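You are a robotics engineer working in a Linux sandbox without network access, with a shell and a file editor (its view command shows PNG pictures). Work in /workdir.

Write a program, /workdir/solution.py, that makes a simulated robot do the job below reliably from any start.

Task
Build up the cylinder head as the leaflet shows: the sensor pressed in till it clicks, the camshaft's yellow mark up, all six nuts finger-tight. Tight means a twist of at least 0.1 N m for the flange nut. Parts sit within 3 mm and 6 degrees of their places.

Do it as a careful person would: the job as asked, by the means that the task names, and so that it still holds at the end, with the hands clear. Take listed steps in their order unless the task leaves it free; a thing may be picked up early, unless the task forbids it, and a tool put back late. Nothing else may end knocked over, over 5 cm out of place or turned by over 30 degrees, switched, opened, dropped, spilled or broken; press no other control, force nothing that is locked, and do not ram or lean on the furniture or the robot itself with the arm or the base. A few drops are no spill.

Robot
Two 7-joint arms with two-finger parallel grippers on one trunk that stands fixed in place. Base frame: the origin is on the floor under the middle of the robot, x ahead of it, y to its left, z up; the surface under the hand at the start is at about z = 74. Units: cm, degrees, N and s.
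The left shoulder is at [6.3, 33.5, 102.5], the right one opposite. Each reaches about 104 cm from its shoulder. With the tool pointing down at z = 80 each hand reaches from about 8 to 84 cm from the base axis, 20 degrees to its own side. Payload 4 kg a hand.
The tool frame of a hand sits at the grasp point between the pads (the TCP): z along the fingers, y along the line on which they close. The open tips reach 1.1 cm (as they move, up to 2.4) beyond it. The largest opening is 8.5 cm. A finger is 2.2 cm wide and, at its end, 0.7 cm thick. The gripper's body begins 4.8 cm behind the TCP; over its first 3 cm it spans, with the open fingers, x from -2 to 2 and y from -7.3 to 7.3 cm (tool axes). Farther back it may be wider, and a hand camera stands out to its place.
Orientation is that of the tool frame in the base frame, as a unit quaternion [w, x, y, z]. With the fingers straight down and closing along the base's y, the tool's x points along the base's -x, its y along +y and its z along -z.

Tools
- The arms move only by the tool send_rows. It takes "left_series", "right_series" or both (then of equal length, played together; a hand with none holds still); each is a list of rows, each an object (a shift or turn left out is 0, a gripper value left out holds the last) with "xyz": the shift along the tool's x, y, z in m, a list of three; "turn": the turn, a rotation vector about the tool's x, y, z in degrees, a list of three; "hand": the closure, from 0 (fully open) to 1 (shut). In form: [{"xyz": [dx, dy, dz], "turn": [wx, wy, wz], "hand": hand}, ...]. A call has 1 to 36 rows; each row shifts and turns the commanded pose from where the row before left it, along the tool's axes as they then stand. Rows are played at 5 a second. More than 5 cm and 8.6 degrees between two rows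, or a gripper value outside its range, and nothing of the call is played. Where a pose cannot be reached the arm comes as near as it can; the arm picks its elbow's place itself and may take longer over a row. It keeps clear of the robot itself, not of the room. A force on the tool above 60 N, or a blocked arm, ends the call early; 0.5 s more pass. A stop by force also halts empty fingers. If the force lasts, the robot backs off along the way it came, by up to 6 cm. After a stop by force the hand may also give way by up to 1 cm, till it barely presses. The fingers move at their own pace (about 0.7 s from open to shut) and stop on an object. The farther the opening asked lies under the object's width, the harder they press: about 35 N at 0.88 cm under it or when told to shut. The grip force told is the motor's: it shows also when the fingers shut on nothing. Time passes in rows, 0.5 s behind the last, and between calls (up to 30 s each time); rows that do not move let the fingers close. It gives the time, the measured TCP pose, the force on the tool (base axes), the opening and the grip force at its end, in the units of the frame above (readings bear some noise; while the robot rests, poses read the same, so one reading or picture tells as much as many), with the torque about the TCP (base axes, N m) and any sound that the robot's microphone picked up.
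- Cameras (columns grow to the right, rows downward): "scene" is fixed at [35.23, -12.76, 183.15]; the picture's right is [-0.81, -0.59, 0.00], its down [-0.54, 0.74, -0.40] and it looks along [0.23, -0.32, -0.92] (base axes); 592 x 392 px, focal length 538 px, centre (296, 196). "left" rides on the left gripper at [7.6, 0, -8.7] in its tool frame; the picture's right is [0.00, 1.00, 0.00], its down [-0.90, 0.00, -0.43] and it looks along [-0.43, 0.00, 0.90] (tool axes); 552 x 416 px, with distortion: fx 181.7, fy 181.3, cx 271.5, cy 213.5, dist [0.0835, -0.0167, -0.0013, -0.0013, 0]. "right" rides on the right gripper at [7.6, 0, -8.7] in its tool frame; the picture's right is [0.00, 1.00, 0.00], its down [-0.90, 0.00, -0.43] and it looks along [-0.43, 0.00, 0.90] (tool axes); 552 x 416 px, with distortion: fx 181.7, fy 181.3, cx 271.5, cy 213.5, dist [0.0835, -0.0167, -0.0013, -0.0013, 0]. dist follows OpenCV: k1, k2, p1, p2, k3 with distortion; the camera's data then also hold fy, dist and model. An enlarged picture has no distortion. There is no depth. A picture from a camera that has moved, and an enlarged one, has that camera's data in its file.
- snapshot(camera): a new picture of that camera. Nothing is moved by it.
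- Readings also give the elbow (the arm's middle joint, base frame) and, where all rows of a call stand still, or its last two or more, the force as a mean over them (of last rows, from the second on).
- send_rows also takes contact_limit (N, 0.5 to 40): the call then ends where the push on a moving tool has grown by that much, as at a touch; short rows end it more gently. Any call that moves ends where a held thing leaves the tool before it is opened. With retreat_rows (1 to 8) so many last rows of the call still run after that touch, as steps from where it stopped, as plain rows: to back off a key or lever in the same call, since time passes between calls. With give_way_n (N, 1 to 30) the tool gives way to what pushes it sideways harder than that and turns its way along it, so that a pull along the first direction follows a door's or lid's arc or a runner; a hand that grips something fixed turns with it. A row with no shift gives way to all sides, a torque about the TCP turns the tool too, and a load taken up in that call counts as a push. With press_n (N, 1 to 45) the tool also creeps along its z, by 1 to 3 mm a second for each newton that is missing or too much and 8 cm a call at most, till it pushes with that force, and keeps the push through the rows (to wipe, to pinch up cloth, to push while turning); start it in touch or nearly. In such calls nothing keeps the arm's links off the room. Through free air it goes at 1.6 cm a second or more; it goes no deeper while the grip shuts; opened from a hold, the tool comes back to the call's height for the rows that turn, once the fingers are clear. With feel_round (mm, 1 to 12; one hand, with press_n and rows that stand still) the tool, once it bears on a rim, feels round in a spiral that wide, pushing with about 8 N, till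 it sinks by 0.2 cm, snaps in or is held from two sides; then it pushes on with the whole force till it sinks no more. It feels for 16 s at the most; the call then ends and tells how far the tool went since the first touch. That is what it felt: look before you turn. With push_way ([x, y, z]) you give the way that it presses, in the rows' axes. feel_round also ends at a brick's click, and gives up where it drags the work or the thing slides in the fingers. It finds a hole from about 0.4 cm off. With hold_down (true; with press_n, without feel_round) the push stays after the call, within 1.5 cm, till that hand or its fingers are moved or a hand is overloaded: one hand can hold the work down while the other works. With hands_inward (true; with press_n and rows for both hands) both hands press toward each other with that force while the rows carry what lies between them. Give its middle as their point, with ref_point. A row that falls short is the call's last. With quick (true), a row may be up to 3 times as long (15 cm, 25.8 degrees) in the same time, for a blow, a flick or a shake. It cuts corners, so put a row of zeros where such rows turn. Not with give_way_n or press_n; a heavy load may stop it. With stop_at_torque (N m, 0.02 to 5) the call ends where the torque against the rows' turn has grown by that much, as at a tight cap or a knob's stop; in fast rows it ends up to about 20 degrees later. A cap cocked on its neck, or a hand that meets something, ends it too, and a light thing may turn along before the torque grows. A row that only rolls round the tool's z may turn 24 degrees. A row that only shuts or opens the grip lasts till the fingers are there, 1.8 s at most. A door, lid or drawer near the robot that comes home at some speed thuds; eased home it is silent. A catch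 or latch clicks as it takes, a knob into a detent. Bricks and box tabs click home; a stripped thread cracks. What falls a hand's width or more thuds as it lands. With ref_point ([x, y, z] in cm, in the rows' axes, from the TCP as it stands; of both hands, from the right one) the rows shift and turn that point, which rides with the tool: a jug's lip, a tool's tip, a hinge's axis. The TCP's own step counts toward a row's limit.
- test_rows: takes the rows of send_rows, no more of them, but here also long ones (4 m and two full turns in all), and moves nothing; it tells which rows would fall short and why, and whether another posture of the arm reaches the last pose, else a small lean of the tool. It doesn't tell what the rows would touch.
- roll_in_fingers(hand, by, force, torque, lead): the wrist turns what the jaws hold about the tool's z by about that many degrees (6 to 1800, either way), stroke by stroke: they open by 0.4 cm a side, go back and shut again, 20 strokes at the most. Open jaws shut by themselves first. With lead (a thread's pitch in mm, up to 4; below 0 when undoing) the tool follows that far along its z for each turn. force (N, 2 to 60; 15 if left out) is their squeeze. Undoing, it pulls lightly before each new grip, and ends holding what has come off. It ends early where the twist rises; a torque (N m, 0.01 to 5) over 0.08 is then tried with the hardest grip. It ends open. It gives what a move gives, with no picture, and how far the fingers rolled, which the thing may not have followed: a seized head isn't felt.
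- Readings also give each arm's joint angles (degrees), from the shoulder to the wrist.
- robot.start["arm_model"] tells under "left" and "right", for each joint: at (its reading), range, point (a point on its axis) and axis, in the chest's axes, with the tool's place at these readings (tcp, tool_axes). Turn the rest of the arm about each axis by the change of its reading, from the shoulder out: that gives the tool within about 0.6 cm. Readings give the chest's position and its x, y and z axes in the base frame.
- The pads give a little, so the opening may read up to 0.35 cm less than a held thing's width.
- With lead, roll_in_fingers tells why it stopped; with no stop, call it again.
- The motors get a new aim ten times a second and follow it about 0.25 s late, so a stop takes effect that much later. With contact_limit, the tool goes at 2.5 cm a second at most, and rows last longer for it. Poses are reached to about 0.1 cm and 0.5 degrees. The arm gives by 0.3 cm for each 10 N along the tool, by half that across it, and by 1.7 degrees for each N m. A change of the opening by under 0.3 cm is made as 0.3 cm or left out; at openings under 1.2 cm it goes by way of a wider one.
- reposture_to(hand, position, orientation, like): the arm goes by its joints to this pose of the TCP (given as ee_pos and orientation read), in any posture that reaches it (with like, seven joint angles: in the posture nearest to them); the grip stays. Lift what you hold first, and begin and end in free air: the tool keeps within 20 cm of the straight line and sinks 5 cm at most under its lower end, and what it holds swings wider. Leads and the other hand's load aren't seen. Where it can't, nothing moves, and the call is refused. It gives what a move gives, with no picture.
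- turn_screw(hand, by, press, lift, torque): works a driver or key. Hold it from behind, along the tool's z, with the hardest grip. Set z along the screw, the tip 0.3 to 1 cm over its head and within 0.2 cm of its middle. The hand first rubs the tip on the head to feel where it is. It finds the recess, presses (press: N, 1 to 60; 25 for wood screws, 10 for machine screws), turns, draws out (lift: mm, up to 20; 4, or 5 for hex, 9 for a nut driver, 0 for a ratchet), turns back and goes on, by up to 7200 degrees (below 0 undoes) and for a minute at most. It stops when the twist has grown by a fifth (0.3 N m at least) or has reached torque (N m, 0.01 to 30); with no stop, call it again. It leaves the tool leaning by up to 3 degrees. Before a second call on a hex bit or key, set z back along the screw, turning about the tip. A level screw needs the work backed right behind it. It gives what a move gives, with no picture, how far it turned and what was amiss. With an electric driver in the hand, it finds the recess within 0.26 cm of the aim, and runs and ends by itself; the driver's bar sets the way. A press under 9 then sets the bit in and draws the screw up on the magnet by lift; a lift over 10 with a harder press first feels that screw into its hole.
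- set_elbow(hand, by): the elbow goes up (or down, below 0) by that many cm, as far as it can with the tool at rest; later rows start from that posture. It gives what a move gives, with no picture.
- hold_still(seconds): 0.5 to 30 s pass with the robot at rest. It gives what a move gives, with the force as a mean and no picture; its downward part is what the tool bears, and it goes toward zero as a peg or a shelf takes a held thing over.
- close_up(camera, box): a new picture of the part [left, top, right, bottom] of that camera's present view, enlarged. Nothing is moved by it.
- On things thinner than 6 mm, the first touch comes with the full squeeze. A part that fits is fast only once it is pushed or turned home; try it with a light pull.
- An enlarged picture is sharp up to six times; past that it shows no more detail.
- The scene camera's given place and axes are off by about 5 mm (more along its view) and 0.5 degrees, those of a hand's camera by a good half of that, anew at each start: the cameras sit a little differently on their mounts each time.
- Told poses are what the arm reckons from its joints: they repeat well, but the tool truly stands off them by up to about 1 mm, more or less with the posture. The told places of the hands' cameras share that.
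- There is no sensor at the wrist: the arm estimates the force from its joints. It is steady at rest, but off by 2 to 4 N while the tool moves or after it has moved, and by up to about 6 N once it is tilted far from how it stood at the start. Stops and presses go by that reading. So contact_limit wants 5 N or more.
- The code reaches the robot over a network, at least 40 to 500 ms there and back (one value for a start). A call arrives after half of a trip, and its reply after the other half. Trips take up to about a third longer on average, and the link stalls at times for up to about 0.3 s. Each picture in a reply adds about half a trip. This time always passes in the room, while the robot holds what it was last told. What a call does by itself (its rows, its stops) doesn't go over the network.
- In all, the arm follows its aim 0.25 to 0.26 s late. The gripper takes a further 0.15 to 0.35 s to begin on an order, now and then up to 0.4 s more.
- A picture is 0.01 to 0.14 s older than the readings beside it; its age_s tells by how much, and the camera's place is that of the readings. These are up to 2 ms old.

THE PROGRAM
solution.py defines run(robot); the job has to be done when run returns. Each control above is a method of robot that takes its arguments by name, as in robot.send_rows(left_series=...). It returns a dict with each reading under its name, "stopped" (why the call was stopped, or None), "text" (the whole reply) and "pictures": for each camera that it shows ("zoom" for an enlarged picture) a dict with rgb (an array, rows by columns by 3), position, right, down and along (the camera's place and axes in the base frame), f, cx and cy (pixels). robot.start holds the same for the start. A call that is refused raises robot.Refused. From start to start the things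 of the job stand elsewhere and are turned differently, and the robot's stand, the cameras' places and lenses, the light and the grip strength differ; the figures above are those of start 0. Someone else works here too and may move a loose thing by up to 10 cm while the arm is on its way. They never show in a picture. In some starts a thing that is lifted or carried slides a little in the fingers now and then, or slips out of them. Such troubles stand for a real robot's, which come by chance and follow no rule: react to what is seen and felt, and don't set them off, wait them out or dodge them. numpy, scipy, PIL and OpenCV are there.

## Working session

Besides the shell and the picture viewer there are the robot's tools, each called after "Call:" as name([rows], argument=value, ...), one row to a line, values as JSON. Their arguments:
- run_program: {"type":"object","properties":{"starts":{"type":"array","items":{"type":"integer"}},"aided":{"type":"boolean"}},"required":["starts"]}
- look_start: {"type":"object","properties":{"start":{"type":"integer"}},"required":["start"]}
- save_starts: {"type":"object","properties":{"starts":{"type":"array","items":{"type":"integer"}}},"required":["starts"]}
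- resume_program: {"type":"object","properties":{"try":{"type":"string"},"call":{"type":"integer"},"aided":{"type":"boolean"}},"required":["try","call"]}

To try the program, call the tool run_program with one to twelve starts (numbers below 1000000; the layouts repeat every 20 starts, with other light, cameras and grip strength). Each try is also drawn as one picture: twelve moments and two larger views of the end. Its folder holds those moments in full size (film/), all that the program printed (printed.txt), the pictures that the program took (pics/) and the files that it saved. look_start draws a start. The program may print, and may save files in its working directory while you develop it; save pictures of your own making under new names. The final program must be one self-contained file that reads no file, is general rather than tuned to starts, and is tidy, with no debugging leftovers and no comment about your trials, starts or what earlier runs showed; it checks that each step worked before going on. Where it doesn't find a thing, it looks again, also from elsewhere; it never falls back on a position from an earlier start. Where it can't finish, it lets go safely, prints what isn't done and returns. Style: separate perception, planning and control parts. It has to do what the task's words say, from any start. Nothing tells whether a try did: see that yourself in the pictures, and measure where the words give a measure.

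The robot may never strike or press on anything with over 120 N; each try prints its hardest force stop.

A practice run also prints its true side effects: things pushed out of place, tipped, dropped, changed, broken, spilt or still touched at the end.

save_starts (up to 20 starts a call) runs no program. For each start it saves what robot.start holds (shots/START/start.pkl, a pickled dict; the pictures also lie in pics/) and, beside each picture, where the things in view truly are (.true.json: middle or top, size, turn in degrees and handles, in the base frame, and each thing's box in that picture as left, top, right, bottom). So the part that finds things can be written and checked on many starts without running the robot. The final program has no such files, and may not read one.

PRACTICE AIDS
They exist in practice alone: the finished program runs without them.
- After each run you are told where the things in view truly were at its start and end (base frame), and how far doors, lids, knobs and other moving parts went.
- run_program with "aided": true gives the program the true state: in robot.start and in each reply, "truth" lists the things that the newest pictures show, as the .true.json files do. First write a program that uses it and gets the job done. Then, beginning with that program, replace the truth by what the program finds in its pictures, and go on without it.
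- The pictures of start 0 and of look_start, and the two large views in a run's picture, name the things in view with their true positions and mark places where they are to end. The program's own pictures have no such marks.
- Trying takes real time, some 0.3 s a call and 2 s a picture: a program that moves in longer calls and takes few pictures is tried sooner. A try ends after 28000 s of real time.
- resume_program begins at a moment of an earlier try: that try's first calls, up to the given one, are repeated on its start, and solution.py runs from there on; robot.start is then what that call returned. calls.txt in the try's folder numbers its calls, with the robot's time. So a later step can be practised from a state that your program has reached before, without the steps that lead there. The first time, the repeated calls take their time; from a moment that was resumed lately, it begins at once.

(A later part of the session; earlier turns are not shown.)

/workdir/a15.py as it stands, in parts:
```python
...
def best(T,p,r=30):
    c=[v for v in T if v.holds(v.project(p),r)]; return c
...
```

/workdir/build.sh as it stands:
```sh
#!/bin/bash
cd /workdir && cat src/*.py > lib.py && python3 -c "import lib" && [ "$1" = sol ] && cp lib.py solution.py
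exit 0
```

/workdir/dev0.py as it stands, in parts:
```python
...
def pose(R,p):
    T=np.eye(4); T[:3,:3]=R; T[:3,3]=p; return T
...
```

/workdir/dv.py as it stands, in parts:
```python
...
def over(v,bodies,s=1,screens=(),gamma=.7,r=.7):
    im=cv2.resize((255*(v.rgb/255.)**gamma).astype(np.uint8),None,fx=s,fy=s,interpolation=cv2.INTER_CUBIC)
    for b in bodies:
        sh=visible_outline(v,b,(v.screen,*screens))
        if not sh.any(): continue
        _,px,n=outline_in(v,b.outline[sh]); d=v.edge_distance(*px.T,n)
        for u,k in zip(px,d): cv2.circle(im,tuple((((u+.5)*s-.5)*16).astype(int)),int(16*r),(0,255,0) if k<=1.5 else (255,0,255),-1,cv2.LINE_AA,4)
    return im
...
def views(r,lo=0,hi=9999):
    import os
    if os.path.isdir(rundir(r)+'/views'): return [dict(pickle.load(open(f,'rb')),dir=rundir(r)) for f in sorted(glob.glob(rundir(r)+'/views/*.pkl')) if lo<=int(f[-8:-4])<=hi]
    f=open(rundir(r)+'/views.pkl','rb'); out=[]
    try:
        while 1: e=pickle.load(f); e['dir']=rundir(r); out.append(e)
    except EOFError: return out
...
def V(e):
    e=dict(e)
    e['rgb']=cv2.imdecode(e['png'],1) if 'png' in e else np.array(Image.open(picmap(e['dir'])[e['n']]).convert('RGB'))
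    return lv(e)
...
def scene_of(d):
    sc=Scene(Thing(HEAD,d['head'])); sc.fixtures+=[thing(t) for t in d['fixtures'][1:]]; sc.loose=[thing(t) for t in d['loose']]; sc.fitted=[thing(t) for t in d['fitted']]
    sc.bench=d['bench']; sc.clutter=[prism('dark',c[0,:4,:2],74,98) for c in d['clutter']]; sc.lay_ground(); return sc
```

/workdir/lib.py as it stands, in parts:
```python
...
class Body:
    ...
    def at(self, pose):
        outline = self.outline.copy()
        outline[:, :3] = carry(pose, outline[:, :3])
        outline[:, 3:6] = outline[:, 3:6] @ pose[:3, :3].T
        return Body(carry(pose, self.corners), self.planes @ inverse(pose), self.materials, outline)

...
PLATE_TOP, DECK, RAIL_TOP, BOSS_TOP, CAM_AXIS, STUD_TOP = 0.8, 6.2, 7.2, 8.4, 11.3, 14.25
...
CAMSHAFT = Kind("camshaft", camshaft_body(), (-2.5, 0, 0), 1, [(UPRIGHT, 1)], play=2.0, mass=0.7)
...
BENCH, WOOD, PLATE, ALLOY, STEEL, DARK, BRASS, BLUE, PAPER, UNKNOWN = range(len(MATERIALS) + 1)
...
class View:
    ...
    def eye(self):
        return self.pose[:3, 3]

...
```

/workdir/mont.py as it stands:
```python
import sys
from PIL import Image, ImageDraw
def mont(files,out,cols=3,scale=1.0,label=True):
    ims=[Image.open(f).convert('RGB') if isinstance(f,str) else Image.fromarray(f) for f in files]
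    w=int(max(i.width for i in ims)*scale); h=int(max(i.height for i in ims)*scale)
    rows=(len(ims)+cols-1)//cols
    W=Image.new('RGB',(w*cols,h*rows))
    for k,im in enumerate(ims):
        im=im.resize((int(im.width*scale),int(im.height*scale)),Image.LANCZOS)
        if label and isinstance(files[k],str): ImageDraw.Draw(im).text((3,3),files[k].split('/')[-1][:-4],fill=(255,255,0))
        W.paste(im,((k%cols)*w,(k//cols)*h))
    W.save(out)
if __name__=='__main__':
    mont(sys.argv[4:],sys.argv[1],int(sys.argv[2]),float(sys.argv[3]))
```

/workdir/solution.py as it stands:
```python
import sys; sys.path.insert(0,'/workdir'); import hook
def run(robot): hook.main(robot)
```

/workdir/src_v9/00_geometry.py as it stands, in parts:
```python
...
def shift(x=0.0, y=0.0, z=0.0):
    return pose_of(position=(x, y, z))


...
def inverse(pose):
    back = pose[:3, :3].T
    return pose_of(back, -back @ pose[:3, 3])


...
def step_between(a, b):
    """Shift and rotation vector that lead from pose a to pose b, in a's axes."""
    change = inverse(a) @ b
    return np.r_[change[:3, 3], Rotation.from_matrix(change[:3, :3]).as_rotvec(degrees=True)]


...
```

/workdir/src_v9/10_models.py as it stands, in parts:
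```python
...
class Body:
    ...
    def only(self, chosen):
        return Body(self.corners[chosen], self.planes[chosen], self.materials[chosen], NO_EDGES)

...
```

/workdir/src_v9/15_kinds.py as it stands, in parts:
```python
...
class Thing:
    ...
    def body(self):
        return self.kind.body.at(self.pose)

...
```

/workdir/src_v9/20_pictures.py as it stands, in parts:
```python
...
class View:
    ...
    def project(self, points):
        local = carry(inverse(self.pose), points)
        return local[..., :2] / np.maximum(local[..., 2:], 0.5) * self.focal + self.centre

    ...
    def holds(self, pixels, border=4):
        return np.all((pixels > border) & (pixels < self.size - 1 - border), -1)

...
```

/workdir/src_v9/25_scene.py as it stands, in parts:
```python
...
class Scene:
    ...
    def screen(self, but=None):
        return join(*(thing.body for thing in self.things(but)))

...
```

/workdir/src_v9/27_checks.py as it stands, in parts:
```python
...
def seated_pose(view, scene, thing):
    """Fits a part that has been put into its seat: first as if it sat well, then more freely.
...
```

```bash
cd /workdir
cat > h1.py <<'EOF'
"""final roll of the camshaft, from the last views of a logged run"""
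from dv import *
np.set_printoptions(suppress=True,precision=2,linewidth=200)
ims=[]
for r in sys.argv[1:]:
    L=views(r,330); out=[]; best=None
    for e in L:
        if not e['scene'] or 'look_at' not in e['tag'] or 'inspect' not in e['tag']: continue
        sc=scene_of(e['scene']); c=[t for t in sc.fitted if t.kind is CAMSHAFT]
        if not c: continue
        c=c[0]; v=V(e); m=CAMSHAFT.body.only(CAMSHAFT.body.materials==BRASS).at(c.pose)
        if not v.holds(v.project(m.points)).all(): continue
        s=seated_pose(v,sc,c); ideal=sc.head.pose@shift(z=CAM_AXIS)
        out.append((e['n'],round(float(step_between(np.eye(4),inverse(ideal)@s.pose)[3]),1),round(s.support,2))); best=(v,CAMSHAFT.body.at(ideal),sc.screen(but=c))
    print(r,out[-6:])
    if best: ims.append(over(best[0],[best[1]],1,(best[2],)))
Image.fromarray(np.vstack([np.hstack((ims+[0*ims[0]]*3)[i:i+3]) for i in range(0,len(ims),3)])).save('v/m.png')
EOF
export OMP_NUM_THREADS=1 OPENBLAS_NUM_THREADS=1; timeout 500 python3 h1.py 037_start141 037_start142 037_start143 037_start149 037_start153 037_start154 2>&1 | tail -12
```

```text
037_start141 [(357, 0.8, np.float64(0.87)), (452, 0.5, np.float64(0.86)), (463, 0.2, np.float64(0.83)), (506, -0.1, np.float64(0.79)), (516, 0.2, np.float64(0.8))]
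037_start142 [(348, -5.0, np.float64(0.68)), (368, -3.7, np.float64(0.76)), (377, -3.8, np.float64(0.77)), (418, -4.3, np.float64(0.72)), (495, -3.4, np.float64(0.84)), (506, -3.7, np.float64(0.82))]
037_start143 [(335, 1.8, np.float64(0.79)), (460, 0.9, np.float64(0.79)), (469, 1.1, np.float64(0.78)), (486, 1.3, np.float64(0.82)), (497, 1.1, np.float64(0.87))]
037_start149 [(401, 1.7, np.float64(0.78)), (410, 1.2, np.float64(0.73)), (426, 2.6, np.float64(0.72)), (435, 2.1, np.float64(0.73))]
037_start153 [(340, -0.7, np.float64(0.8)), (463, -0.3, np.float64(0.81)), (472, 0.6, np.float64(0.82)), (489, -0.1, np.float64(0.79)), (499, -0.3, np.float64(0.86))]
037_start154 [(378, 0.2, np.float64(0.74)), (387, 0.0, np.float64(0.78)), (428, -0.4, np.float64(0.83)), (437, -0.6, np.float64(0.81))]
```

```bash
cd /workdir && cat src/00_geometry.py src/30_reach.py src/35_routes.py src/40_arm.py
```

```text
"""Builds up a cylinder head: lash adjusters, roller followers, sensor, camshaft, caps, nuts.

Units are cm, degrees, N and s. Poses are 4 x 4 matrices.
The file has five parts: geometry, models, perception, planning and control.
"""
from collections import Counter
from contextlib import suppress
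from copy import copy
from dataclasses import dataclass
from functools import cached_property, lru_cache
from itertools import product
from operator import itemgetter

import cv2
import numpy as np
from scipy import fft
from scipy.spatial.transform import Rotation

# ======================================================================================
# Geometry
# ======================================================================================

X, Y, Z = np.eye(3)


def unit(v):
    v = np.asarray(v, float)
    return v / (np.linalg.norm(v, axis=-1, keepdims=True) + 1e-12)


def pose_of(rotation=np.eye(3), position=(0, 0, 0)):
    pose = np.eye(4)
    pose[:3, :3], pose[:3, 3] = rotation, position
    return pose


def shift(x=0.0, y=0.0, z=0.0):
    return pose_of(position=(x, y, z))


def turn(axis, angle):
    return pose_of(cv2.Rodrigues(unit(axis) * np.radians(angle))[0])


def nudge(step):
    """The pose made of a shift step[:3] and a rotation vector step[3:]."""
    return pose_of(cv2.Rodrigues(np.radians(np.asarray(step[3:], float)))[0], step[:3])


def inverse(pose):
    back = pose[:3, :3].T
    return pose_of(back, -back @ pose[:3, 3])


def carry(pose, points):
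    return np.asarray(points, float) @ pose[:3, :3].T + pose[:3, 3]


def moved(pose, offset):
    """The pose shifted by an offset that is given in the outer frame."""
    return pose_of(pose[:3, :3], pose[:3, 3] + offset)


def raised(poses, offsets):
    """Several poses, each shifted by its offset."""
    poses = poses.copy()
    poses[..., :3, 3] += offsets
    return poses


def step_between(a, b):
    """Shift and rotation vector that lead from pose a to pose b, in a's axes."""
    change = inverse(a) @ b
    return np.r_[change[:3, 3], Rotation.from_matrix(change[:3, :3]).as_rotvec(degrees=True)]


def gap_between(a, b):
    """Distance and angle between two poses."""
    step = step_between(a, b)
    return np.linalg.norm(step[:3]), np.linalg.norm(step[3:])


def angle_between(a, b):
    return np.degrees(np.arccos(np.clip(np.sum(unit(a) * unit(b), -1), -1, 1)))


def angle_about(axis, a, b):
    """The signed angle from a to b, seen along the axis."""
    a, b = a - axis * (a @ axis), b - axis * (b @ axis)
    return np.degrees(np.arctan2(np.linalg.det([a, b, axis]), a @ b))


def wrapped(angle, period=360.0):
    return (angle + period / 2) % period - period / 2


def heading(direction):
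    return np.degrees(np.arctan2(direction[1], direction[0]))


def pointing_down(position, yaw):
    """The tool pose with the fingers straight down and the camera on the side of yaw."""
    return moved(turn(Z, yaw) @ turn(X, 180), position)


# ======================================================================================
# Planning: what the arms can reach
# ======================================================================================

class Reach:
    """An arm's posture for a pose of its tool, with the elbow straight above the shoulder's line."""

    MOST_BEND = 114
    SWIVEL = 25                 # how far the elbow may truly stand to either side
    MOST_MOMENT = 342           # kg cm, that the shoulder can lift

    def __init__(self, start, side):
        self.payload = 0.0
        chest = pose_of(np.array(start["chest axes"]).T, start["chest position"])
        model = start["arm_model"][side]
        joints, tcp = carry(chest, model["point"]), carry(chest, model["tcp"])
        self.sign = -np.sign(model["axis"][0][2])
        self.shoulder = np.array([*joints[0, :2], joints[1, 2]])
        self.upper, self.lower, self.tool = (
            np.linalg.norm(a - b) for a, b in ((joints[1], joints[3]), (joints[3], joints[5]), (joints[5], tcp)))
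        self.longest = self.upper + self.lower - 0.5

    def laden(self, mass):
        reach = copy(self)
        reach.payload = mass
        return reach

    def wrist(self, poses):
        return poses[..., :3, 3] - self.tool * poses[..., :3, 2]

    def swivel(self, pose, elbow):
        """By what angle the elbow stands aside from its highest place."""
        out = self.wrist(pose) - self.shoulder
        return angle_between(np.cross(out, Z), np.cross(out, elbow - self.shoulder))

    def off_body(self, points):
        """How far the points are from the upright plane between the two shoulders."""
        aside = np.maximum(np.abs(points[..., 1]) - abs(self.shoulder[1]), 0)
        return np.hypot(points[..., 0] - self.shoulder[0], aside)

    def posture(self, poses):
        """The wrist's distance (more, where the load is too heavy for it), the forearm's direction,
        the wrist's bend in the arm's plane and at worst, and the twist of the last joint."""
        wrist, fingers_way = self.wrist(poses), poses[..., :3, 2]
        distance = np.linalg.norm(wrist - self.shoulder, axis=-1)
        out = unit(wrist - self.shoulder)
        hinge = unit(np.cross(Z, out))
        along = np.clip((self.upper ** 2 - self.lower ** 2 + distance ** 2) / (2 * distance),
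                        -self.upper, self.upper)[..., None]
        elbow = self.shoulder + along * out + np.sqrt(self.upper ** 2 - along ** 2) * np.cross(out, hinge)
        forearm = unit(wrist - elbow)
        below = np.cross(hinge, forearm)
        dip = np.arctan2(np.sum(fingers_way * below, -1), np.sum(fingers_way * forearm, -1))
        raised = np.maximum(np.radians(20) - dip, 0)[..., None]
        bend_axis = np.cross(np.cos(raised) * forearm - np.sin(raised) * below, fingers_way)
        twist = np.arctan2(-np.sum(bend_axis * poses[..., :3, 0], -1), -np.sum(bend_axis * poses[..., :3, 1], -1))
        sideways = np.tan(np.radians(self.SWIVEL)) * np.linalg.norm(np.cross(forearm, out), axis=-1, keepdims=True)
        bend = np.maximum(*(angle_between(forearm + side * hinge, fingers_way) for side in both(sideways)))
        moment = sum(mass * np.linalg.norm((point - self.shoulder)[..., :2], axis=-1)
                     for mass, point in ((1.98, elbow), (1.99, wrist), (1 + self.payload, poses[..., :3, 3])))
        distance = np.maximum(distance, self.longest + (moment - self.MOST_MOMENT) / 3.2)
        return distance, forearm, np.degrees(dip), bend, np.degrees(twist)

    def twist(self, pose):
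        return self.posture(pose)[4]

    def strain(self, poses):
        """How awkward each pose is for the arm; infinite where it is out of reach."""
        distance, _, dip, bend, twist = self.posture(poses)
        strain = (np.maximum(distance - self.longest + 2, 0) / 4 + (twist / 170) ** 4
                  + np.maximum(25 - dip, 0) / 30 + np.maximum(bend - self.MOST_BEND + 8, 0) / 16)
        fine = (distance < self.longest) & (distance > 28) & (dip > 0) & (bend < self.MOST_BEND) & (np.abs(twist) < 148)
        fine &= np.minimum(self.off_body(poses[..., :3, 3]), self.off_body(self.wrist(poses))) > 16
        return np.where(fine, strain, np.inf)

    def leaned_in(self, pose):
        """The pose, leaned about its TCP as little as brings it within reach."""
        for _ in range(40):
            distance, forearm, _, bend, _ = self.posture(pose)
            excess = max(np.degrees((distance - self.longest) / self.tool), (bend - self.MOST_BEND) / 2)
            if excess < 0:
                break
            lean = turn(np.cross(pose[:3, 2], forearm), min(excess + 0.05, 5))
            pose = pose_of(lean[:3, :3] @ pose[:3, :3], pose[:3, 3])
        return pose

    def swing(self, start, goal, start_twist, count=32):
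        """Poses on the straight line from start to goal that keep the last joint in its range."""
        axis = np.cross(start[:3, 2], goal[:3, 2])
        lean, goal_twist = angle_between(start[:3, 2], goal[:3, 2]), self.twist(goal)
        start_twist += wrapped(self.twist(start) - start_twist)
        poses = []
        for part in np.linspace(0, 1, count + 1):
            pose = pose_of(turn(axis, lean * part)[:3, :3] @ start[:3, :3],
                           start[:3, 3] + part * (goal[:3, 3] - start[:3, 3]))
            pose = pose @ turn(Z, start_twist + part * (goal_twist - start_twist) - self.twist(pose))
            poses.append(pose)
        return np.array(poses)

    def parking(self):
        side = np.sign(self.shoulder[1])
        return pointing_down(self.shoulder + [14, 28 * side, 9], 63 * side)

    def viewpoint(self, target, height):
        """A pose from which the camera sees the target, from as nearly above as the arm reaches."""
        out = unit((target - self.shoulder) * [1, 1, 0])
        for back in np.arange(0, 80, 2.0):
            lean = 12 + np.degrees(np.arctan2(back, height)) / 2 + min(back, 12)
            tool = pointing_down((0, 0, 0), heading(out)) @ turn(Y, lean)
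            pose = moved(tool, target + height * Z - back * out - carry(tool, CAMERA_MOUNT[:3, 3]))
            if np.linalg.norm(self.wrist(pose) - self.shoulder) < self.longest - 1:
                break
        return pose, back


# ======================================================================================
# Planning: the ways between poses, and where to look from
# ======================================================================================

def arched(heights):
    """The lowest arch over the heights: it rises and falls but once, without dents."""
    index = np.arange(len(heights))
    first, last, here = index[:, None, None], index[:, None], index
    share = (here - first) / np.maximum(last - first, 1)
    chords = heights[first] * (1 - share) + heights[last] * share
    return np.where((first <= here) & (here <= last), chords, 0).max((0, 1))


def route(reach, relief, skin, start, goal, twist):
    """Three legs from start to goal: straight up, across above the tops, and straight down."""
    line = reach.swing(start, goal, twist)
    rises = np.zeros(len(line))
    for _ in range(4):
        poses = np.array([reach.leaned_in(pose) for pose in raised(line, rises[:, None] * Z)])
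        lack = 2.0 - relief.widened(1.6).clearance(poses, skin)
        if lack.max() < 0.3:
            break
        rises = arched(rises + np.maximum(lack, 0))
    return [start, poses[0]], poses, [poses[-1], reach.leaned_in(goal)]


def paced(poses, stride=4.7, sweep=8.2):
    """Poses along the same way, a row apart, with a gentle start and end."""
    steps = np.array([step_between(a, b) for a, b in zip(poses, poses[1:])])
    lengths = np.maximum(np.linalg.norm(steps[:, :3], axis=1) / stride,
                         np.linalg.norm(steps[:, 3:], axis=1) / sweep) + 1e-9
    marks = np.r_[0, np.cumsum(lengths)]
    speeds = np.ones(int(np.ceil(marks[-1] + 1)) if marks[-1] > 0.5 else 1)
    speeds[[0, -1]] = 0.5
    result = []
    for mark in np.cumsum(speeds) / speeds.sum() * marks[-1]:
        index = min(np.searchsorted(marks, mark, "right") - 1, len(steps) - 1)
        result.append(poses[index] @ nudge(steps[index] * (mark - marks[index]) / lengths[index]))
    return result


def lookout(reach, scene, thing, near, shunned=()):
    """The tool's pose, not far from `near`, from which the camera best sees the thing; or None."""
    target, nearest = thing.middle, 17 + 1.1 * thing.kind.radius
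    slopes = [(0, 0), *((slant, yaw) for slant in (18, 30, 48) for yaw in range(0, 360, 30))]
    sights = np.array([turn(Z, yaw) @ turn(Y, 180 - slant) for slant, yaw in slopes])
    points = thing.skin[np.linspace(0, len(thing.kind.skin) - 1, 30, dtype=int)]
    screen, costs, poses = scene.screen(but=thing), [], []
    for sight, (slant, _) in zip(sights, slopes):
        enter, leave = screen.crossings(points, unit(target - nearest * sight[:3, 2] - points), 0.1)
        hidden = np.mean(np.any((leave > enter) & (enter > 0), 1))
        again = sum(angle_between(sight[:3, 2], target - eye) < 25 for eye in shunned)
        for further in (0, 8, 20):
            for roll in range(0, 360, 30):
                poses.append(moved(sight, target) @ turn(Z, roll) @ shift(z=-nearest - further)
                             @ turn(Y, 15) @ shift(*-CAMERA_MOUNT[:3, 3]))
                costs.append(5 * hidden + ((slant - 26) / 30) ** 2 + further / 12 + 2 * again)
    poses = np.array(poses)
    costs += reach.strain(poses) + np.linalg.norm(poses[:, :3, 3] - near[:3, 3], axis=1) / 40
    costs += (3 - np.einsum("nij,ij->n", poses[:, :3, :3], near[:3, :3])) / 5
    order = np.argsort(costs)[:min(200, np.isfinite(costs).sum())]
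    clear = scene.relief().widened(1.6).clearance(poses[order], GRIPPER_SKIN) > 1.5
    return poses[order[clear][0]] if clear.any() else None


# ======================================================================================
# Control: the arms
# ======================================================================================

TOUCH = 6.0                 # the force that counts as a touch


class Trouble(Exception):
    """A step did not go as planned."""


def closure(opening):
    return float(np.clip(1 - opening / FULL_OPENING, 0, 1))


class Arm:
    """One arm with its gripper and its camera."""

    MOST_ROWS = 36

    def __init__(self, robot, side):
        self.robot, self.side = robot, side
        self.load = None        # the part that it holds, posed in the tool's frame
        self.sounds = []
        self.bare_reach = Reach(robot.start, side)
        self.offset = np.zeros(3)       # how far the tool truly stands off its readings
        self.note(robot.start)
        self.lens = robot.start["pictures"][side]
        self.told_mount = self.mount = inverse(self.pose) @ camera_pose(self.lens)

    @property
    def reach(self):
        return self.bare_reach.laden(self.load.kind.mass if self.load else 0.0)

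    def note(self, reply):
        """Takes over the readings of a reply."""
        self.reply = reply
        w, x, y, z = self.read("orientation")
        self.pose = pose_of(Rotation.from_quat([x, y, z, w]).as_matrix(), self.offset + self.read("ee_pos"))
        self.opening = float(np.clip(self.read("width"), 0, FULL_OPENING))
        self.twist = self.reach.sign * self.read("joint angles")[6]
        self.sounds += [reply["heard"]] if reply.get("heard") else []
        if self.opening < 0.5:
            self.load = None

    def read(self, name):
        return self.reply[f"{self.side}_{name}"]

    def call(self, control, **arguments):
        """Works one of the robot's controls. It tells why that was cut short or refused, or None."""
        try:
            self.note(control(**arguments))
        except self.robot.Refused as refusal:
            return str(refusal)
        return self.reply["stopped"]

    def send(self, rows, **options):
        return self.call(self.robot.send_rows, **{f"{self.side}_series": rows}, **options)

    def follow(self, poses, opening=None, **options):
        """Takes the tool through the poses, one row for each. It tells why it stopped, or None."""
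        steps = [step_between(a, b) for a, b in zip([self.pose, *poses], poses)]
        rows = [{"xyz": (step[:3] / 100).tolist(), "turn": step[3:].tolist()} for step in steps] + [{}]
        if opening is not None:
            rows[0]["hand"] = closure(opening)
        for first in range(0, len(rows), self.MOST_ROWS):
            stop = self.send(rows[first:first + self.MOST_ROWS], **options)
            if stop:
                return stop
        return None

    def move(self, *poses):
        return self.follow(paced([self.pose, *map(self.reach.leaned_in, poses)]))

    def feel(self, *poses, stride=0.5):
        """Moves slowly through the poses until the tool touches something."""
        self.follow(paced([self.pose, *map(self.reach.leaned_in, poses)], stride, 2.0), contact_limit=TOUCH)

    def push_down(self, force, **options):
        """Presses straight down on what the tool touches."""
        self.send([{}] * 8, press_n=force, push_way=(-self.pose[2, :3]).tolist(), **options)

    def roll(self, by, lead, torque):
        """Turns what lies between the fingers, stroke by stroke. It tells why that stopped, or None."""
        return self.call(self.robot.roll_in_fingers, hand=self.side, by=by, lead=lead, torque=torque)

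    def raise_elbow(self):
        """Brings the elbow back up where it has wandered far to one side."""
        if self.reach.swivel(self.pose, self.read("elbow")) > self.reach.SWIVEL + 5:
            self.call(self.robot.set_elbow, hand=self.side, by=25)

    @property
    def winding(self):
        """How far the upper arm is turned about itself."""
        return abs(self.read("joint angles")[2])

    def unwind(self):
        """Turns the first and the third joint back against each other, which an upright upper arm allows."""
        reach, angles = self.reach, self.read("joint angles")
        first = -reach.sign * heading(reach.wrist(self.pose) - reach.shoulder)
        self.call(self.robot.reposture_to, hand=self.side, position=self.read("ee_pos"),
                  orientation=self.read("orientation"), like=[first, 0, 0, angles[3], 0, angles[5], 0])

    def grip(self, opening):
        self.send([{"hand": closure(opening)}])

    def close_up(self, target, scale):
        """A picture of the target with about so many pixels for each cm, as far as the camera can."""
        lens, size = self.lens, np.array(self.lens["rgb"].shape[1::-1])
        local = carry(inverse(self.pose @ self.mount), target)
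        local[2] = max(local[2], 0.5 * np.linalg.norm(local))
        matrix = np.array([[lens["f"], 0, lens["cx"]], [0, lens["fy"], lens["cy"]], [0, 0, 1]])
        pixel = cv2.projectPoints(local[None], np.zeros(3), np.zeros(3), matrix, np.array(lens["dist"]))[0].ravel()
        half = size / 2 / np.clip(scale * local[2] / lens["f"], 1.15, 6)
        pixel = np.clip(pixel, half, size - half)
        box = [int(value) for value in (*(pixel - half), *(pixel + half))]
        picture = self.robot.close_up(camera=self.side, box=box)["pictures"]["zoom"]
        self.pose = moved(camera_pose(picture) @ inverse(self.told_mount), self.offset)
        return picture

    def view(self, target, scale):
        picture = self.close_up(target, scale)
        return View(picture, self.pose @ self.mount, join(fingers(self.opening), PALM).at(self.pose))

    def correct(self, view, error):
        """Takes into account that the arm's last view shows all things that far off their places."""
        self.offset -= error
        self.pose = moved(self.pose, -error)
        view.pose, view.screen = moved(view.pose, -error), view.screen.at(shift(*-error))

    def calibrate(self):
        """Finds out how the camera sits on the tool, from the open fingers."""
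        if self.mount is self.told_mount:
            mount = true_mount(self.close_up(carry(self.pose, -0.5 * Z), 33), self.told_mount)
            self.mount = self.mount if mount is None else mount
```

```bash
cd /workdir && cat src/15_kinds.py; cut -c1-125 src/20_pictures.py
```

```text
# --- What the program knows about each kind of thing.

@dataclass
class Pinch:
    """Two opposite faces of a part. The frame lies midway, with its y across them."""
    frame: np.ndarray
    width: float
    half: tuple             # how far the faces reach along the frame's x and z
    sweep: float = 360.0    # the leans about its y that differ from each other


@dataclass(eq=False)
class Kind:
    name: str
    body: Body
    middle: tuple           # centre of mass
    turns: int              # into how many equal steps a turn about its z leaves it alike
    rests: list             # the ways in which it can lie on a flat top, each with its like turns
    pinches: tuple = ()
    play: float = 0.7       # how far the fingers have to open to be free of it
    mass: float = 0.0       # kg, where it matters

    @cached_property
    def skin(self):
        return self.body.skin(0.5)

    @cached_property
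    def radius(self):
        return np.linalg.norm(self.skin - self.middle, axis=1).max()

    def laid(self, rest, yaw, spot):
        """Its pose when it lies in that way, with its middle over the spot."""
        pose = turn(Z, yaw) @ rest @ shift(*-np.array(self.middle))
        return moved(pose, np.add(spot, [0, 0, -carry(pose, self.body.points)[:, 2].min()]))


UPRIGHT, OVERTURNED, ON_SIDE, ENDWAYS = np.eye(4), turn(Y, 180), turn(Y, 90), turn(X, 90)
ANY_TURN = 16

ADJUSTER = Kind("lash adjuster", adjuster_body(), (0, 0, 1.7), ANY_TURN,
                [(UPRIGHT, ANY_TURN), (ON_SIDE, 1)],
                [Pinch(shift(z=1.5), 1.2, (0, 1.35), 181), Pinch(shift(z=3.16), 0.9, (0, 0.26), 181),
                 Pinch(shift(z=1.85) @ ENDWAYS, 3.5, (0.2, 0.2), 20)])
FOLLOWER = Kind("roller follower", follower_body(), (0, -0.1, 0.65), 1,
                [(UPRIGHT, 1), (ON_SIDE, 1), (turn(Y, -90), 1), (OVERTURNED @ turn(X, -7), 1)],
                [Pinch(shift(z=0.6) @ turn(Z, 90), 1.4, (2.9, 0.6)), Pinch(shift(z=0.4), 5.86, (0.7, 0.4)),
                 Pinch(shift(z=0.86) @ ENDWAYS, 1.72, (0.46, 0))])
SENSOR = Kind("sensor", sensor_body(), (0, 0, 1.0), ANY_TURN,
              [(UPRIGHT, ANY_TURN), (ON_SIDE, 1)],
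              [Pinch(shift(z=1.25), 1.87, (0, 1.2), 181), Pinch(shift(z=0.97) @ ENDWAYS, 5.18, (0.4, 0.4), 20)])
CAMSHAFT = Kind("camshaft", camshaft_body(), (-2.5, 0, 0), 1, [(UPRIGHT, 1)], play=2.0, mass=0.7)
CAP = Kind("bearing cap", cap_body(), (0, 0, 1.0), 2, [(UPRIGHT, 2), (ON_SIDE, 1), (OVERTURNED, 2)],
           [Pinch(shift(z=0.9) @ turn(Z, 90), 1.8, (3.3, 0.9), 181), Pinch(shift(z=0.9), 6.6, (0.9, 0.9), 181)])
NUT = Kind("flange nut", nut_body(), (0, 0, 0.5), 6, [(UPRIGHT, 6), (OVERTURNED, 6), (turn(X, -101), 1)],
           [Pinch(shift(z=0.65), 1.3, (0.35, 0.45), 181), Pinch(shift(z=0.1) @ turn(Z, 90), 1.69, (0.1, 0.1), 181)])
SMALL_KINDS = (ADJUSTER, FOLLOWER, SENSOR, CAP, NUT)

HEAD = Kind("cylinder head", head_body(), (0, 0, 0), 1, [(UPRIGHT, 1)])
LEAFLET = Kind("leaflet", leaflet_body(), (0, 0, 0), 1, [(UPRIGHT, 1)])
TRAY = Kind("tray", tray_body(), (0, 0, 0), 1, [(UPRIGHT, 1)])
REST = Kind("camshaft rest", rest_body(), (0, 0, 0), 2, [(UPRIGHT, 2)])
BLOCK = Kind("block", block_body(), (0, 0, 0), 4, [(UPRIGHT, 4)])
WOODEN_KINDS = (TRAY, REST, BLOCK)


@dataclass(eq=False)
class Thing:
    kind: Kind
    pose: np.ndarray
    support: float = 1.0    # the share of its outline that the last picture bore out
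    samples: int = 0        # how much of its outline that picture showed
    sight: tuple = (0, 0, -1)       # the direction in which it was seen

    @property
    def evidence(self):
        """How much more of its outline lay on edges than chance would have it."""
        return self.samples * (self.support - 0.35)

    @property
    def body(self):
        return self.kind.body.at(self.pose)

    @property
    def middle(self):
        return carry(self.pose, self.kind.middle)

    @property
    def skin(self):
        return carry(self.pose, self.kind.skin)


# ======================================================================================
# Perception: pictures, colours and edges
# ======================================================================================

# For each material some typical looks: their share, then the mean and the spread of
# log(red / green), log(green / blue) and log(brightness), each less that of the bare bench.
LOOKS = {
    "bench": [(0.80, 0.01, 0.01, -0.03, 0.04, 0.03, 0.13),
              (0.15, -0.08, -0.03, 0.16, 0.04, 0.03, 0.14),
              (0.05, -0.04, -0.03, -0.44, 0.06, 0.04, 0.22)],
    "wood": [(0.43, -0.31, 0.18, 0.59, 0.04, 0.04, 0.14),
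             (0.38, -0.23, 0.25, 0.19, 0.04, 0.05, 0.25),
             (0.18, -0.10, 0.29, -0.46, 0.06, 0.11, 0.26)],
    "plate": [(0.51, -0.77, -0.36, -0.12, 0.06, 0.03, 0.19),
              (0.29, -0.64, -0.29, -0.01, 0.05, 0.03, 0.19),
              (0.20, -0.69, -0.31, -0.81, 0.06, 0.035, 0.33)],
    "alloy": [(0.74, -0.49, -0.14, 0.66, 0.04, 0.03, 0.27),
              (0.17, -0.41, -0.11, -0.12, 0.08, 0.05, 0.32),
              (0.08, -0.21, -0.01, -0.53, 0.09, 0.09, 0.48)],
    "steel": [(0.54, -0.46, -0.15, 0.58, 0.06, 0.04, 0.32),
              (0.31, -0.15, -0.06, -0.24, 0.08, 0.04, 0.19),
              (0.15, 0.06, 0.02, -0.64, 0.07, 0.04, 0.21)],
    "dark": [(0.43, -0.50, -0.21, -0.11, 0.05, 0.04, 0.38),
             (0.41, -0.39, -0.15, -0.83, 0.09, 0.04, 0.37),
             (0.16, -0.15, -0.08, -1.15, 0.11, 0.07, 0.39)],
    "brass": [(0.44, -0.29, 0.76, 0.03, 0.06, 0.46, 0.29),
              (0.32, -0.15, 0.63, -0.60, 0.09, 0.30, 0.40),
              (0.24, -0.41, 0.26, 0.61, 0.06, 0.16, 0.27)],
    "blue": [(0.53, -0.97, -0.75, -0.19, 0.08, 0.04, 0.20),
             (0.47, -0.73, -0.63, -0.10, 0.12, 0.07, 0.37)],
    "paper": [(0.84, -0.49, -0.11, 0.82, 0.03, 0.03, 0.19),
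              (0.16, -0.40, -0.12, -0.10, 0.26, 0.13, 0.30)],
}
BENCH, WOOD, PLATE, ALLOY, STEEL, DARK, BRASS, BLUE, PAPER, UNKNOWN = range(len(MATERIALS) + 1)
ANY_LOOK = -1.4             # the log density of a colour about which nothing is known
EDGE_BINS = 8
BEVEL = 0.02                # how far off its place an edge may appear


def distances_to_edges(dx, dy, least):
    """For each direction of an edge, how far the nearest such edge is from each pixel."""
    edges = cv2.Canny(np.int16(dx * 1000), np.int16(dy * 1000), 800 * least, 1300 * least, L2gradient=True) > 0
    rows, columns = np.nonzero(edges)
    bins = np.arctan2(dy[edges], dx[edges]) / np.pi * EDGE_BINS
    elsewhere = np.ones((EDGE_BINS, *edges.shape), np.uint8)
    elsewhere[:, rows, columns] = np.abs(wrapped(bins - np.arange(EDGE_BINS)[:, None], EDGE_BINS)) > 1.15
    return np.array([cv2.distanceTransform(layer, cv2.DIST_L2, 3) for layer in elsewhere])


class View:
    """A picture without distortion, with the camera's pose and what stands in its way."""

    def __init__(self, picture, pose, screen=None):
        self.rgb, self.pose, self.screen = picture["rgb"], pose, screen
        self.focal = picture["f"]
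        self.centre = np.array([picture["cx"], picture["cy"]]) - 0.5
        self.size = np.array(self.rgb.shape[1::-1])

    @property
    def eye(self):
        return self.pose[:3, 3]

    def project(self, points):
        local = carry(inverse(self.pose), points)
        return local[..., :2] / np.maximum(local[..., 2:], 0.5) * self.focal + self.centre

    def rays(self, pixels):
        flat = (np.asarray(pixels, float) - self.centre) / self.focal
        return np.concatenate([flat, np.ones_like(flat[..., :1])], -1) @ self.pose[:3, :3].T

    def at_height(self, pixels, height):
        rays = self.rays(pixels)
        return self.eye + rays * (height - self.eye[2]) / np.minimum(rays[..., 2:], -0.05)

    def scale(self, point):
        """Pixels for each cm at that point."""
        return self.focal / max(carry(inverse(self.pose), point)[2], 0.5)

    def scale_at_height(self, height):
        return self.scale(self.at_height(self.size / 2, height))

    def holds(self, pixels, border=4):
        return np.all((pixels > border) & (pixels < self.size - 1 - border), -1)

    def paint(self, canvas, body, origin=(0, 0), zoom=1.0, value=None):
        """Draws the body's prisms, the far ones first, each with its material's number."""
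        pixels = np.clip((self.project(body.corners) - origin + 0.5) * zoom - 0.5, -5000, 5000)
        pixels = np.int32(pixels * 16)
        for index in np.argsort(-np.linalg.norm(body.corners.mean(1) - self.eye, axis=1)):
            cv2.fillConvexPoly(canvas, cv2.convexHull(pixels[index]),
                               int(body.materials[index] if value is None else value), cv2.LINE_8, 4)
        return canvas

    def mask(self, body, grow=0):
        mask = self.paint(np.zeros(self.size[::-1], np.uint8), body, value=1)
        return cv2.dilate(mask, disc(grow)) > 0

    @cached_property
    def blocked(self):
        return self.mask(self.screen, 6) if self.screen else np.zeros(self.size[::-1], bool)

    @cached_property
    def looks(self):
        """The log density of each pixel's colour under each material, and last under none."""
        logs = np.log(cv2.GaussianBlur(np.float32(self.rgb), (0, 0), 0.7) + 6)
        red, green, blue = cv2.split(logs)
        channels = np.array([red - green, green - blue, (red + green + blue) / 3])
        hue, warmth, light = some = channels[:, ::4, ::4]
        reddish = (hue > 0.35) & (hue > warmth + 0.18)
        bench = np.median(some[:, reddish], 1) if reddish.mean() > 0.03 else (0.55, 0.22, np.median(light) - 0.4)
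        channels -= np.float32(bench)[:, None, None]
        layers = []
        for material in MATERIALS:
            density = np.full(red.shape, 0.03 * np.exp(ANY_LOOK), np.float32)
            for share, *look in LOOKS[material]:
                misfit = sum(((value - mean) / spread) ** 2 for value, mean, spread
                             in zip(channels, look[:3], look[3:]))
                density += np.exp(-np.minimum(misfit, 40) / 2) * float(share / 15.75 / np.prod(look[3:]))
            layers.append(np.log(density))
        return np.array([*layers, np.full(red.shape, ANY_LOOK, np.float32)])

    @cached_property
    def bare(self):
        """Some of the pixels in the larger patches of the bench's colour."""
        alike = self.looks[BENCH] > np.delete(self.looks, [BENCH, STEEL], 0).max(0)
        patches = blobs(cv2.morphologyEx(np.uint8(alike), cv2.MORPH_OPEN, disc(3)), 1500)
        return np.vstack([np.zeros((0, 2), int), *(patch[::3] for patch in patches)])

    @cached_property
    def smooth(self):
        return cv2.GaussianBlur(np.sqrt(np.float32(self.rgb)), (0, 0), 0.8)

    @cached_property
    def slopes(self):
        """The gradient of the colour that changes most, and the weakest that counts as an edge."""
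        dx, dy = (cv2.Sobel(self.smooth, cv2.CV_32F, *order, scale=1 / 8) for order in ((1, 0), (0, 1)))
        strongest = np.argmax(dx ** 2 + dy ** 2, 2)[..., None]
        dx, dy = (np.take_along_axis(d, strongest, 2)[..., 0] for d in (dx, dy))
        return dx, dy, max(0.07, 3.2 * np.percentile(np.hypot(dx, dy), 30))

    @cached_property
    def edge_distances(self):
        return distances_to_edges(*self.slopes)

    def without(self, body, scale):
        """The view without the edges that lie along the body's outline."""
        _, pixels, normals = outline_in(self, body.outline[visible_outline(self, body, ())])
        dashes = pixels[:, None] + scale * np.c_[[-0.25, 0.25]] * normals[:, None, ::-1] * [1, -1]
        kept = cv2.polylines(np.ones(self.size[::-1], np.uint8), np.int32(dashes + 0.5), False, 0, int(0.16 * scale))
        view, (dx, dy, least) = copy(self), self.slopes
        view.edge_distances = distances_to_edges(dx * kept, dy * kept, least)
        return view

    def edge_distance(self, columns, rows, normals):
        bins = np.int32(np.round(np.arctan2(normals[:, 1], normals[:, 0]) / np.pi * EDGE_BINS)) % EDGE_BINS
        width, height = np.int32(self.size)
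        columns, rows = np.int32(columns + 0.5).clip(0, width - 1), np.int32(rows + 0.5).clip(0, height - 1)
        return self.edge_distances.take((bins * height + rows) * width + columns)

    def nearest_edges(self, pixels, normals, reach):
        """How far along each normal the best edge lies, and how much it can be trusted."""
        steps = np.arange(-reach - 2, reach + 3)
        across = pixels[:, None] + steps[:, None] * normals[:, None]
        tangents = normals[:, None, ::-1] * [1, -1]
        profile = sum(cv2.remap(self.smooth, np.float32(across + side * tangents), None, cv2.INTER_LINEAR)
                      for side in (-1.2, 0, 1.2)) / 3
        slope = np.linalg.norm(profile[:, 2:] - profile[:, :-2], axis=2) / 2
        before, middle, after = slope[:, :-2], slope[:, 1:-1], slope[:, 2:]
        peaks = (middle >= before) & (middle > after) & (middle > self.slopes[2])
        merit = peaks * np.sqrt(middle) * np.exp(-(steps[2:-2] / reach) ** 2)
        best = np.arange(len(pixels)), merit.argmax(1)
        bend = np.minimum(before[best] - 2 * middle[best] + after[best], -1e-6)
        return (steps[2:-2][best[1]] + (before[best] - after[best]) / bend / 2,
                peaks[best] * np.minimum(middle[best] / 0.4, 1))


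@dataclass
class Fit:
    pose: np.ndarray
    support: float = 0.0    # the share of the visible outline that lies on edges
    samples: int = 0


def outline_in(view, outline):
    """Where the outline's samples are, in space and in the picture, and their normals there."""
    points, tangents = outline[:, :3], outline[:, 3:6]
    points = points + outline[:, 6:7] * unit(np.cross(tangents, points - view.eye))
    pixels = view.project(points)
    return points, pixels, unit(view.project(points + 0.01 * tangents) - pixels)[:, ::-1] * [1, -1]


def visible_outline(view, body, screens):
    """Which samples of the placed body's outline the view shows."""
    points, pixels, _ = outline_in(view, body.outline)
    back = unit(view.eye - points)
    shown = view.holds(pixels) & (np.abs(np.sum(back * body.outline[:, 3:6], 1)) < 0.97)
    for other, shrink in ((body, 0.02), *((screen, 0.0) for screen in screens if screen)):
        if not shown.any():
            break
        corners = view.project(other.corners)
        other = other.only(np.all((corners.max(1) > pixels[shown].min(0))
                                  & (corners.min(1) < pixels[shown].max(0)), 1))
        if len(other.planes):
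            enter, leave = other.crossings(points[shown], back[shown], shrink)
            shown[shown] = ~np.any(leave > np.maximum(enter, 0.05 + body.outline[shown, 7:]), 1)
    return shown


def fit_edges(view, body, pose, frame, spread, screen=None, coarse=True):
    """Moves the body so that its outline falls on the picture's edges.

    It is free to shift along and to turn about the frame's axes by about the six spreads. As its
    edges are bevelled, it may also look a little smaller or larger than it is.
    """
    centre = body.outline[:, :3].mean(0)
    spread = np.r_[spread, BEVEL / np.linalg.norm(body.outline[:, :3].std(0))]
    step, chance = np.zeros(7), np.random.default_rng(0)

    def posed():
        return frame @ nudge((step * spread)[:6]) @ inverse(frame) @ pose

    def linearised(shown):
        outline, middle = body.at(posed()).outline[shown], carry(posed(), centre)
        outline[:, :3] += step[6] * spread[6] * (outline[:, :3] - middle)
        outline[:, 6] *= 1 + step[6] * spread[6]
        points, pixels, normals = outline_in(view, outline)
        axes = frame[:3, :3].T
        motions = [*axes, *(np.radians(np.cross(axis, points - frame[:3, 3])) for axis in axes), points - middle]
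        flow = np.stack([view.project(points + 0.01 * motion) - pixels for motion in motions], -1)
        return pixels, normals, flow * 100 * spread

    for stage in ("coarse", "coarse", 3, 2, 2)[0 if coarse else 2:]:
        if stage != 2:
            shown = visible_outline(view, body.at(posed()), (view.screen, screen))
            if shown.sum() < 15:
                return Fit(pose)
            scale = view.scale(carry(posed(), body.outline[shown, :3].mean(0)))
        pixels, normals, flow = linearised(shown)
        if stage == "coarse":
            some = chance.permutation(len(pixels))[:250]
            step[:6] += best_guess(view, pixels[some], normals[some], flow[some, :, :6], step[:6], chance)
            continue
        offsets, trust = view.nearest_edges(pixels, normals, stage + int(scale / 50))
        rates, change = np.einsum("ni,nik->nk", normals, flow), np.zeros(7)
        for _ in range(6):
            weights = trust / (1 + ((rates @ change - offsets) / (0.3 * stage + scale / 200)) ** 2) ** 2
            change = np.linalg.solve(rates.T @ (rates * weights[:, None]) + np.eye(7),
                                     rates.T @ (weights * offsets) - step)
        step += change
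    pixels, normals, _ = linearised(shown)
    near = view.edge_distance(*pixels.T, normals) <= max(1.0, 0.035 * scale)
    return Fit(posed(), near.mean(), len(near))


def best_guess(view, pixels, normals, flow, step, chance):
    """The change, among random ones that narrow round by round, that best meets the edges."""
    mean, root = np.zeros(6), np.eye(6)
    for _ in range(7):
        guesses = mean + chance.standard_normal((300, 6)) @ root.T
        guesses[0] = mean
        slack = max(1.0, 0.4 * np.sqrt(np.mean((flow @ root) ** 2) * 6))
        distance = view.edge_distance(
            *(np.float32(pixels[:, axis] + guesses @ flow[:, axis].T) for axis in (0, 1)), normals)
        merit = np.mean(1 / (1 + (distance / slack) ** 2), 1) - 0.002 * np.sum((step + guesses) ** 2, 1)
        best = guesses[np.argsort(-merit)[:24]]
        mean, root = best.mean(0), np.linalg.cholesky(0.8 * np.cov(best.T) + 0.15 * root @ root.T)
    return best[0]


def gains_over(view, background):
    """How much better each material explains each pixel than the background that is expected.

    The last layer tells how far the background fails to explain it. Where nothing is
    expected, all layers are zero.
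    """
    expected = np.full(background.shape, -np.inf, np.float32)
    for material in (BENCH, WOOD, PLATE):
        near = cv2.dilate(np.uint8(background == material), disc(2)) > 0
        np.maximum(expected, view.looks[material], out=expected, where=near)
    gains = np.clip(view.looks - np.maximum(expected, ANY_LOOK), -1.8, 3)
    gains[UNKNOWN] = np.clip(ANY_LOOK - expected, 0, 3)
    gains[STEEL] = np.maximum(gains[STEEL], -0.3)                   # it mirrors the background
    gains[WOOD] = np.maximum(gains[WOOD], gains[UNKNOWN] - 3)       # other things may lie on it
    return gains * (background != UNKNOWN)


def match_colours(view, gains, body, poses, reach, detail=30):
    """Slides the body, in each of the poses, over the picture by up to reach cm.

    It gives the best place of each as (score, pose), the best first. The score counts the
    colour gain inside the body, less what is unexplained just round it, in cm2.
    """
    middle = carry(poses[0], body.points).mean(0)
    scale, centre = view.scale(middle), view.project(middle)
    half = max(np.abs(view.project(carry(pose, body.points)) - centre).max() for pose in poses)
    zoom = min(1.0, detail / 2 / half)
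    inner, slide = int(half * zoom) + 4, int(np.ceil(reach * scale * zoom))
    origin = centre + 0.5 - (inner + 0.5) / zoom
    layers = [*np.unique(body.materials), UNKNOWN]
    corner, finer = centre - (inner + slide + 0.25) / zoom, 2 * (2 * (inner + slide) + 1)
    window = np.array([cv2.resize(
        cv2.warpAffine(gains[layer], np.c_[np.eye(2) / zoom / 2, corner], (finer, finer),
                       flags=cv2.INTER_LINEAR | cv2.WARP_INVERSE_MAP),
        None, fx=0.5, fy=0.5, interpolation=cv2.INTER_AREA) for layer in layers])
    templates = []
    for pose in poses:
        labels = view.paint(np.full((2 * inner + 1,) * 2, UNKNOWN, np.uint8), body.at(pose), origin, zoom)
        template = np.float32(labels == np.array(layers)[:, None, None])
        template[-1] = -0.5 * (cv2.erode(template[-1], disc(1)) - cv2.erode(template[-1], disc(3)))
        templates.append(template)
    shape = (fft.next_fast_len(finer // 2, True),) * 2
    spectra = fft.rfft2(window, shape) * fft.rfft2(templates, shape).conj()
    found = []
    for pose, scores in zip(poses, fft.irfft2(spectra.sum(1), shape)[:, :2 * slide + 1, :2 * slide + 1]):
        _, score, _, place = cv2.minMaxLoc(scores)
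        offset = view.at_height(centre + (np.array(place) - slide) / zoom, middle[2]) - middle
        found.append((score / (scale * zoom) ** 2, moved(pose, offset)))
    return sorted(found, key=lambda match: -match[0])


def blobs(mask, least):
    """The pixels (column, row) of each patch of the mask with at least that many, largest first."""
    count, labels, stats, _ = cv2.connectedComponentsWithStats(np.uint8(mask))
    order = sorted(range(1, count), key=lambda index: -stats[index, cv2.CC_STAT_AREA])
    return [np.argwhere(labels == index)[:, ::-1] for index in order
            if stats[index, cv2.CC_STAT_AREA] >= least]


def true_mount(picture, mount):
    """The camera's pose on the tool, from a picture of the open fingers; None if they are not made out."""
    marks, view, fit = gripper_marks(), View(picture, mount), Fit(np.eye(4))
    for ahead in (0, -0.6, 0.6, -1.2, 1.2):
        pose = shift(*ahead * mount[:3, 2])
        for size in (1.0, 0.5, 0.3):
            trial = fit_edges(view, marks, pose, mount, size * np.array([0.3, 0.3, 0.3, 0.5, 0.5, 0.5]))
            pose, fit = trial.pose, max(fit, trial, key=lambda fit: fit.support)
    return inverse(fit.pose) @ mount if fit.support > 0.7 else None
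```

View /workdir/v/m.png

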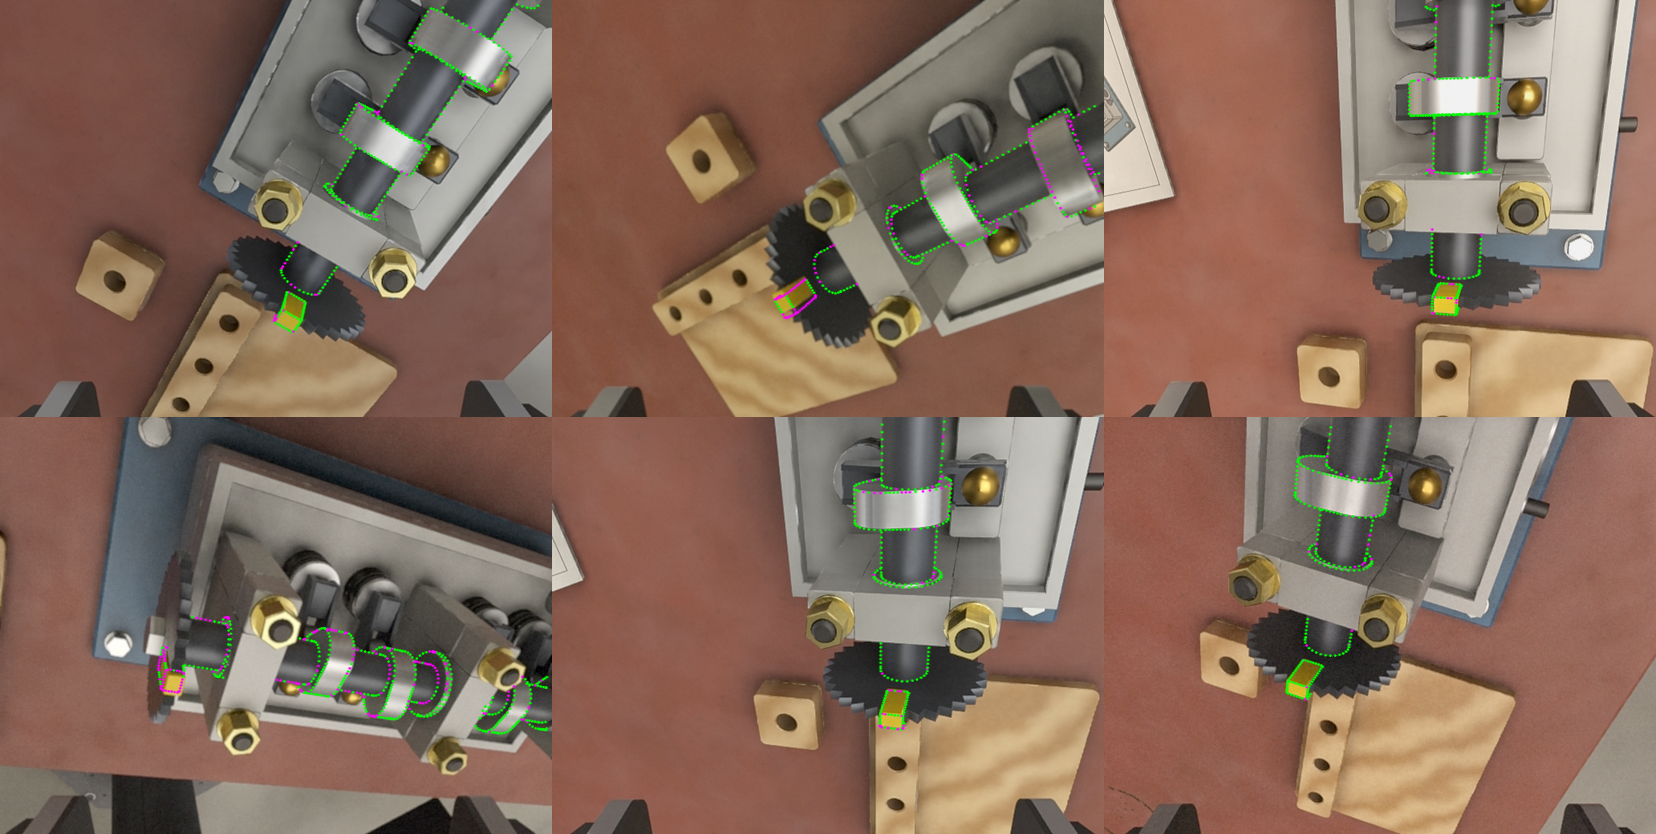

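```bash
cd /workdir && ./build.sh sol && cmp lib.py solution.py && md5sum solution.py && wc -l solution.py && grep -nE "open\(|pickle|import os|/workdir" solution.py
```

```text
e158529d65d357b5ebd7fdcad5186b75  solution.py
2590 solution.py
```

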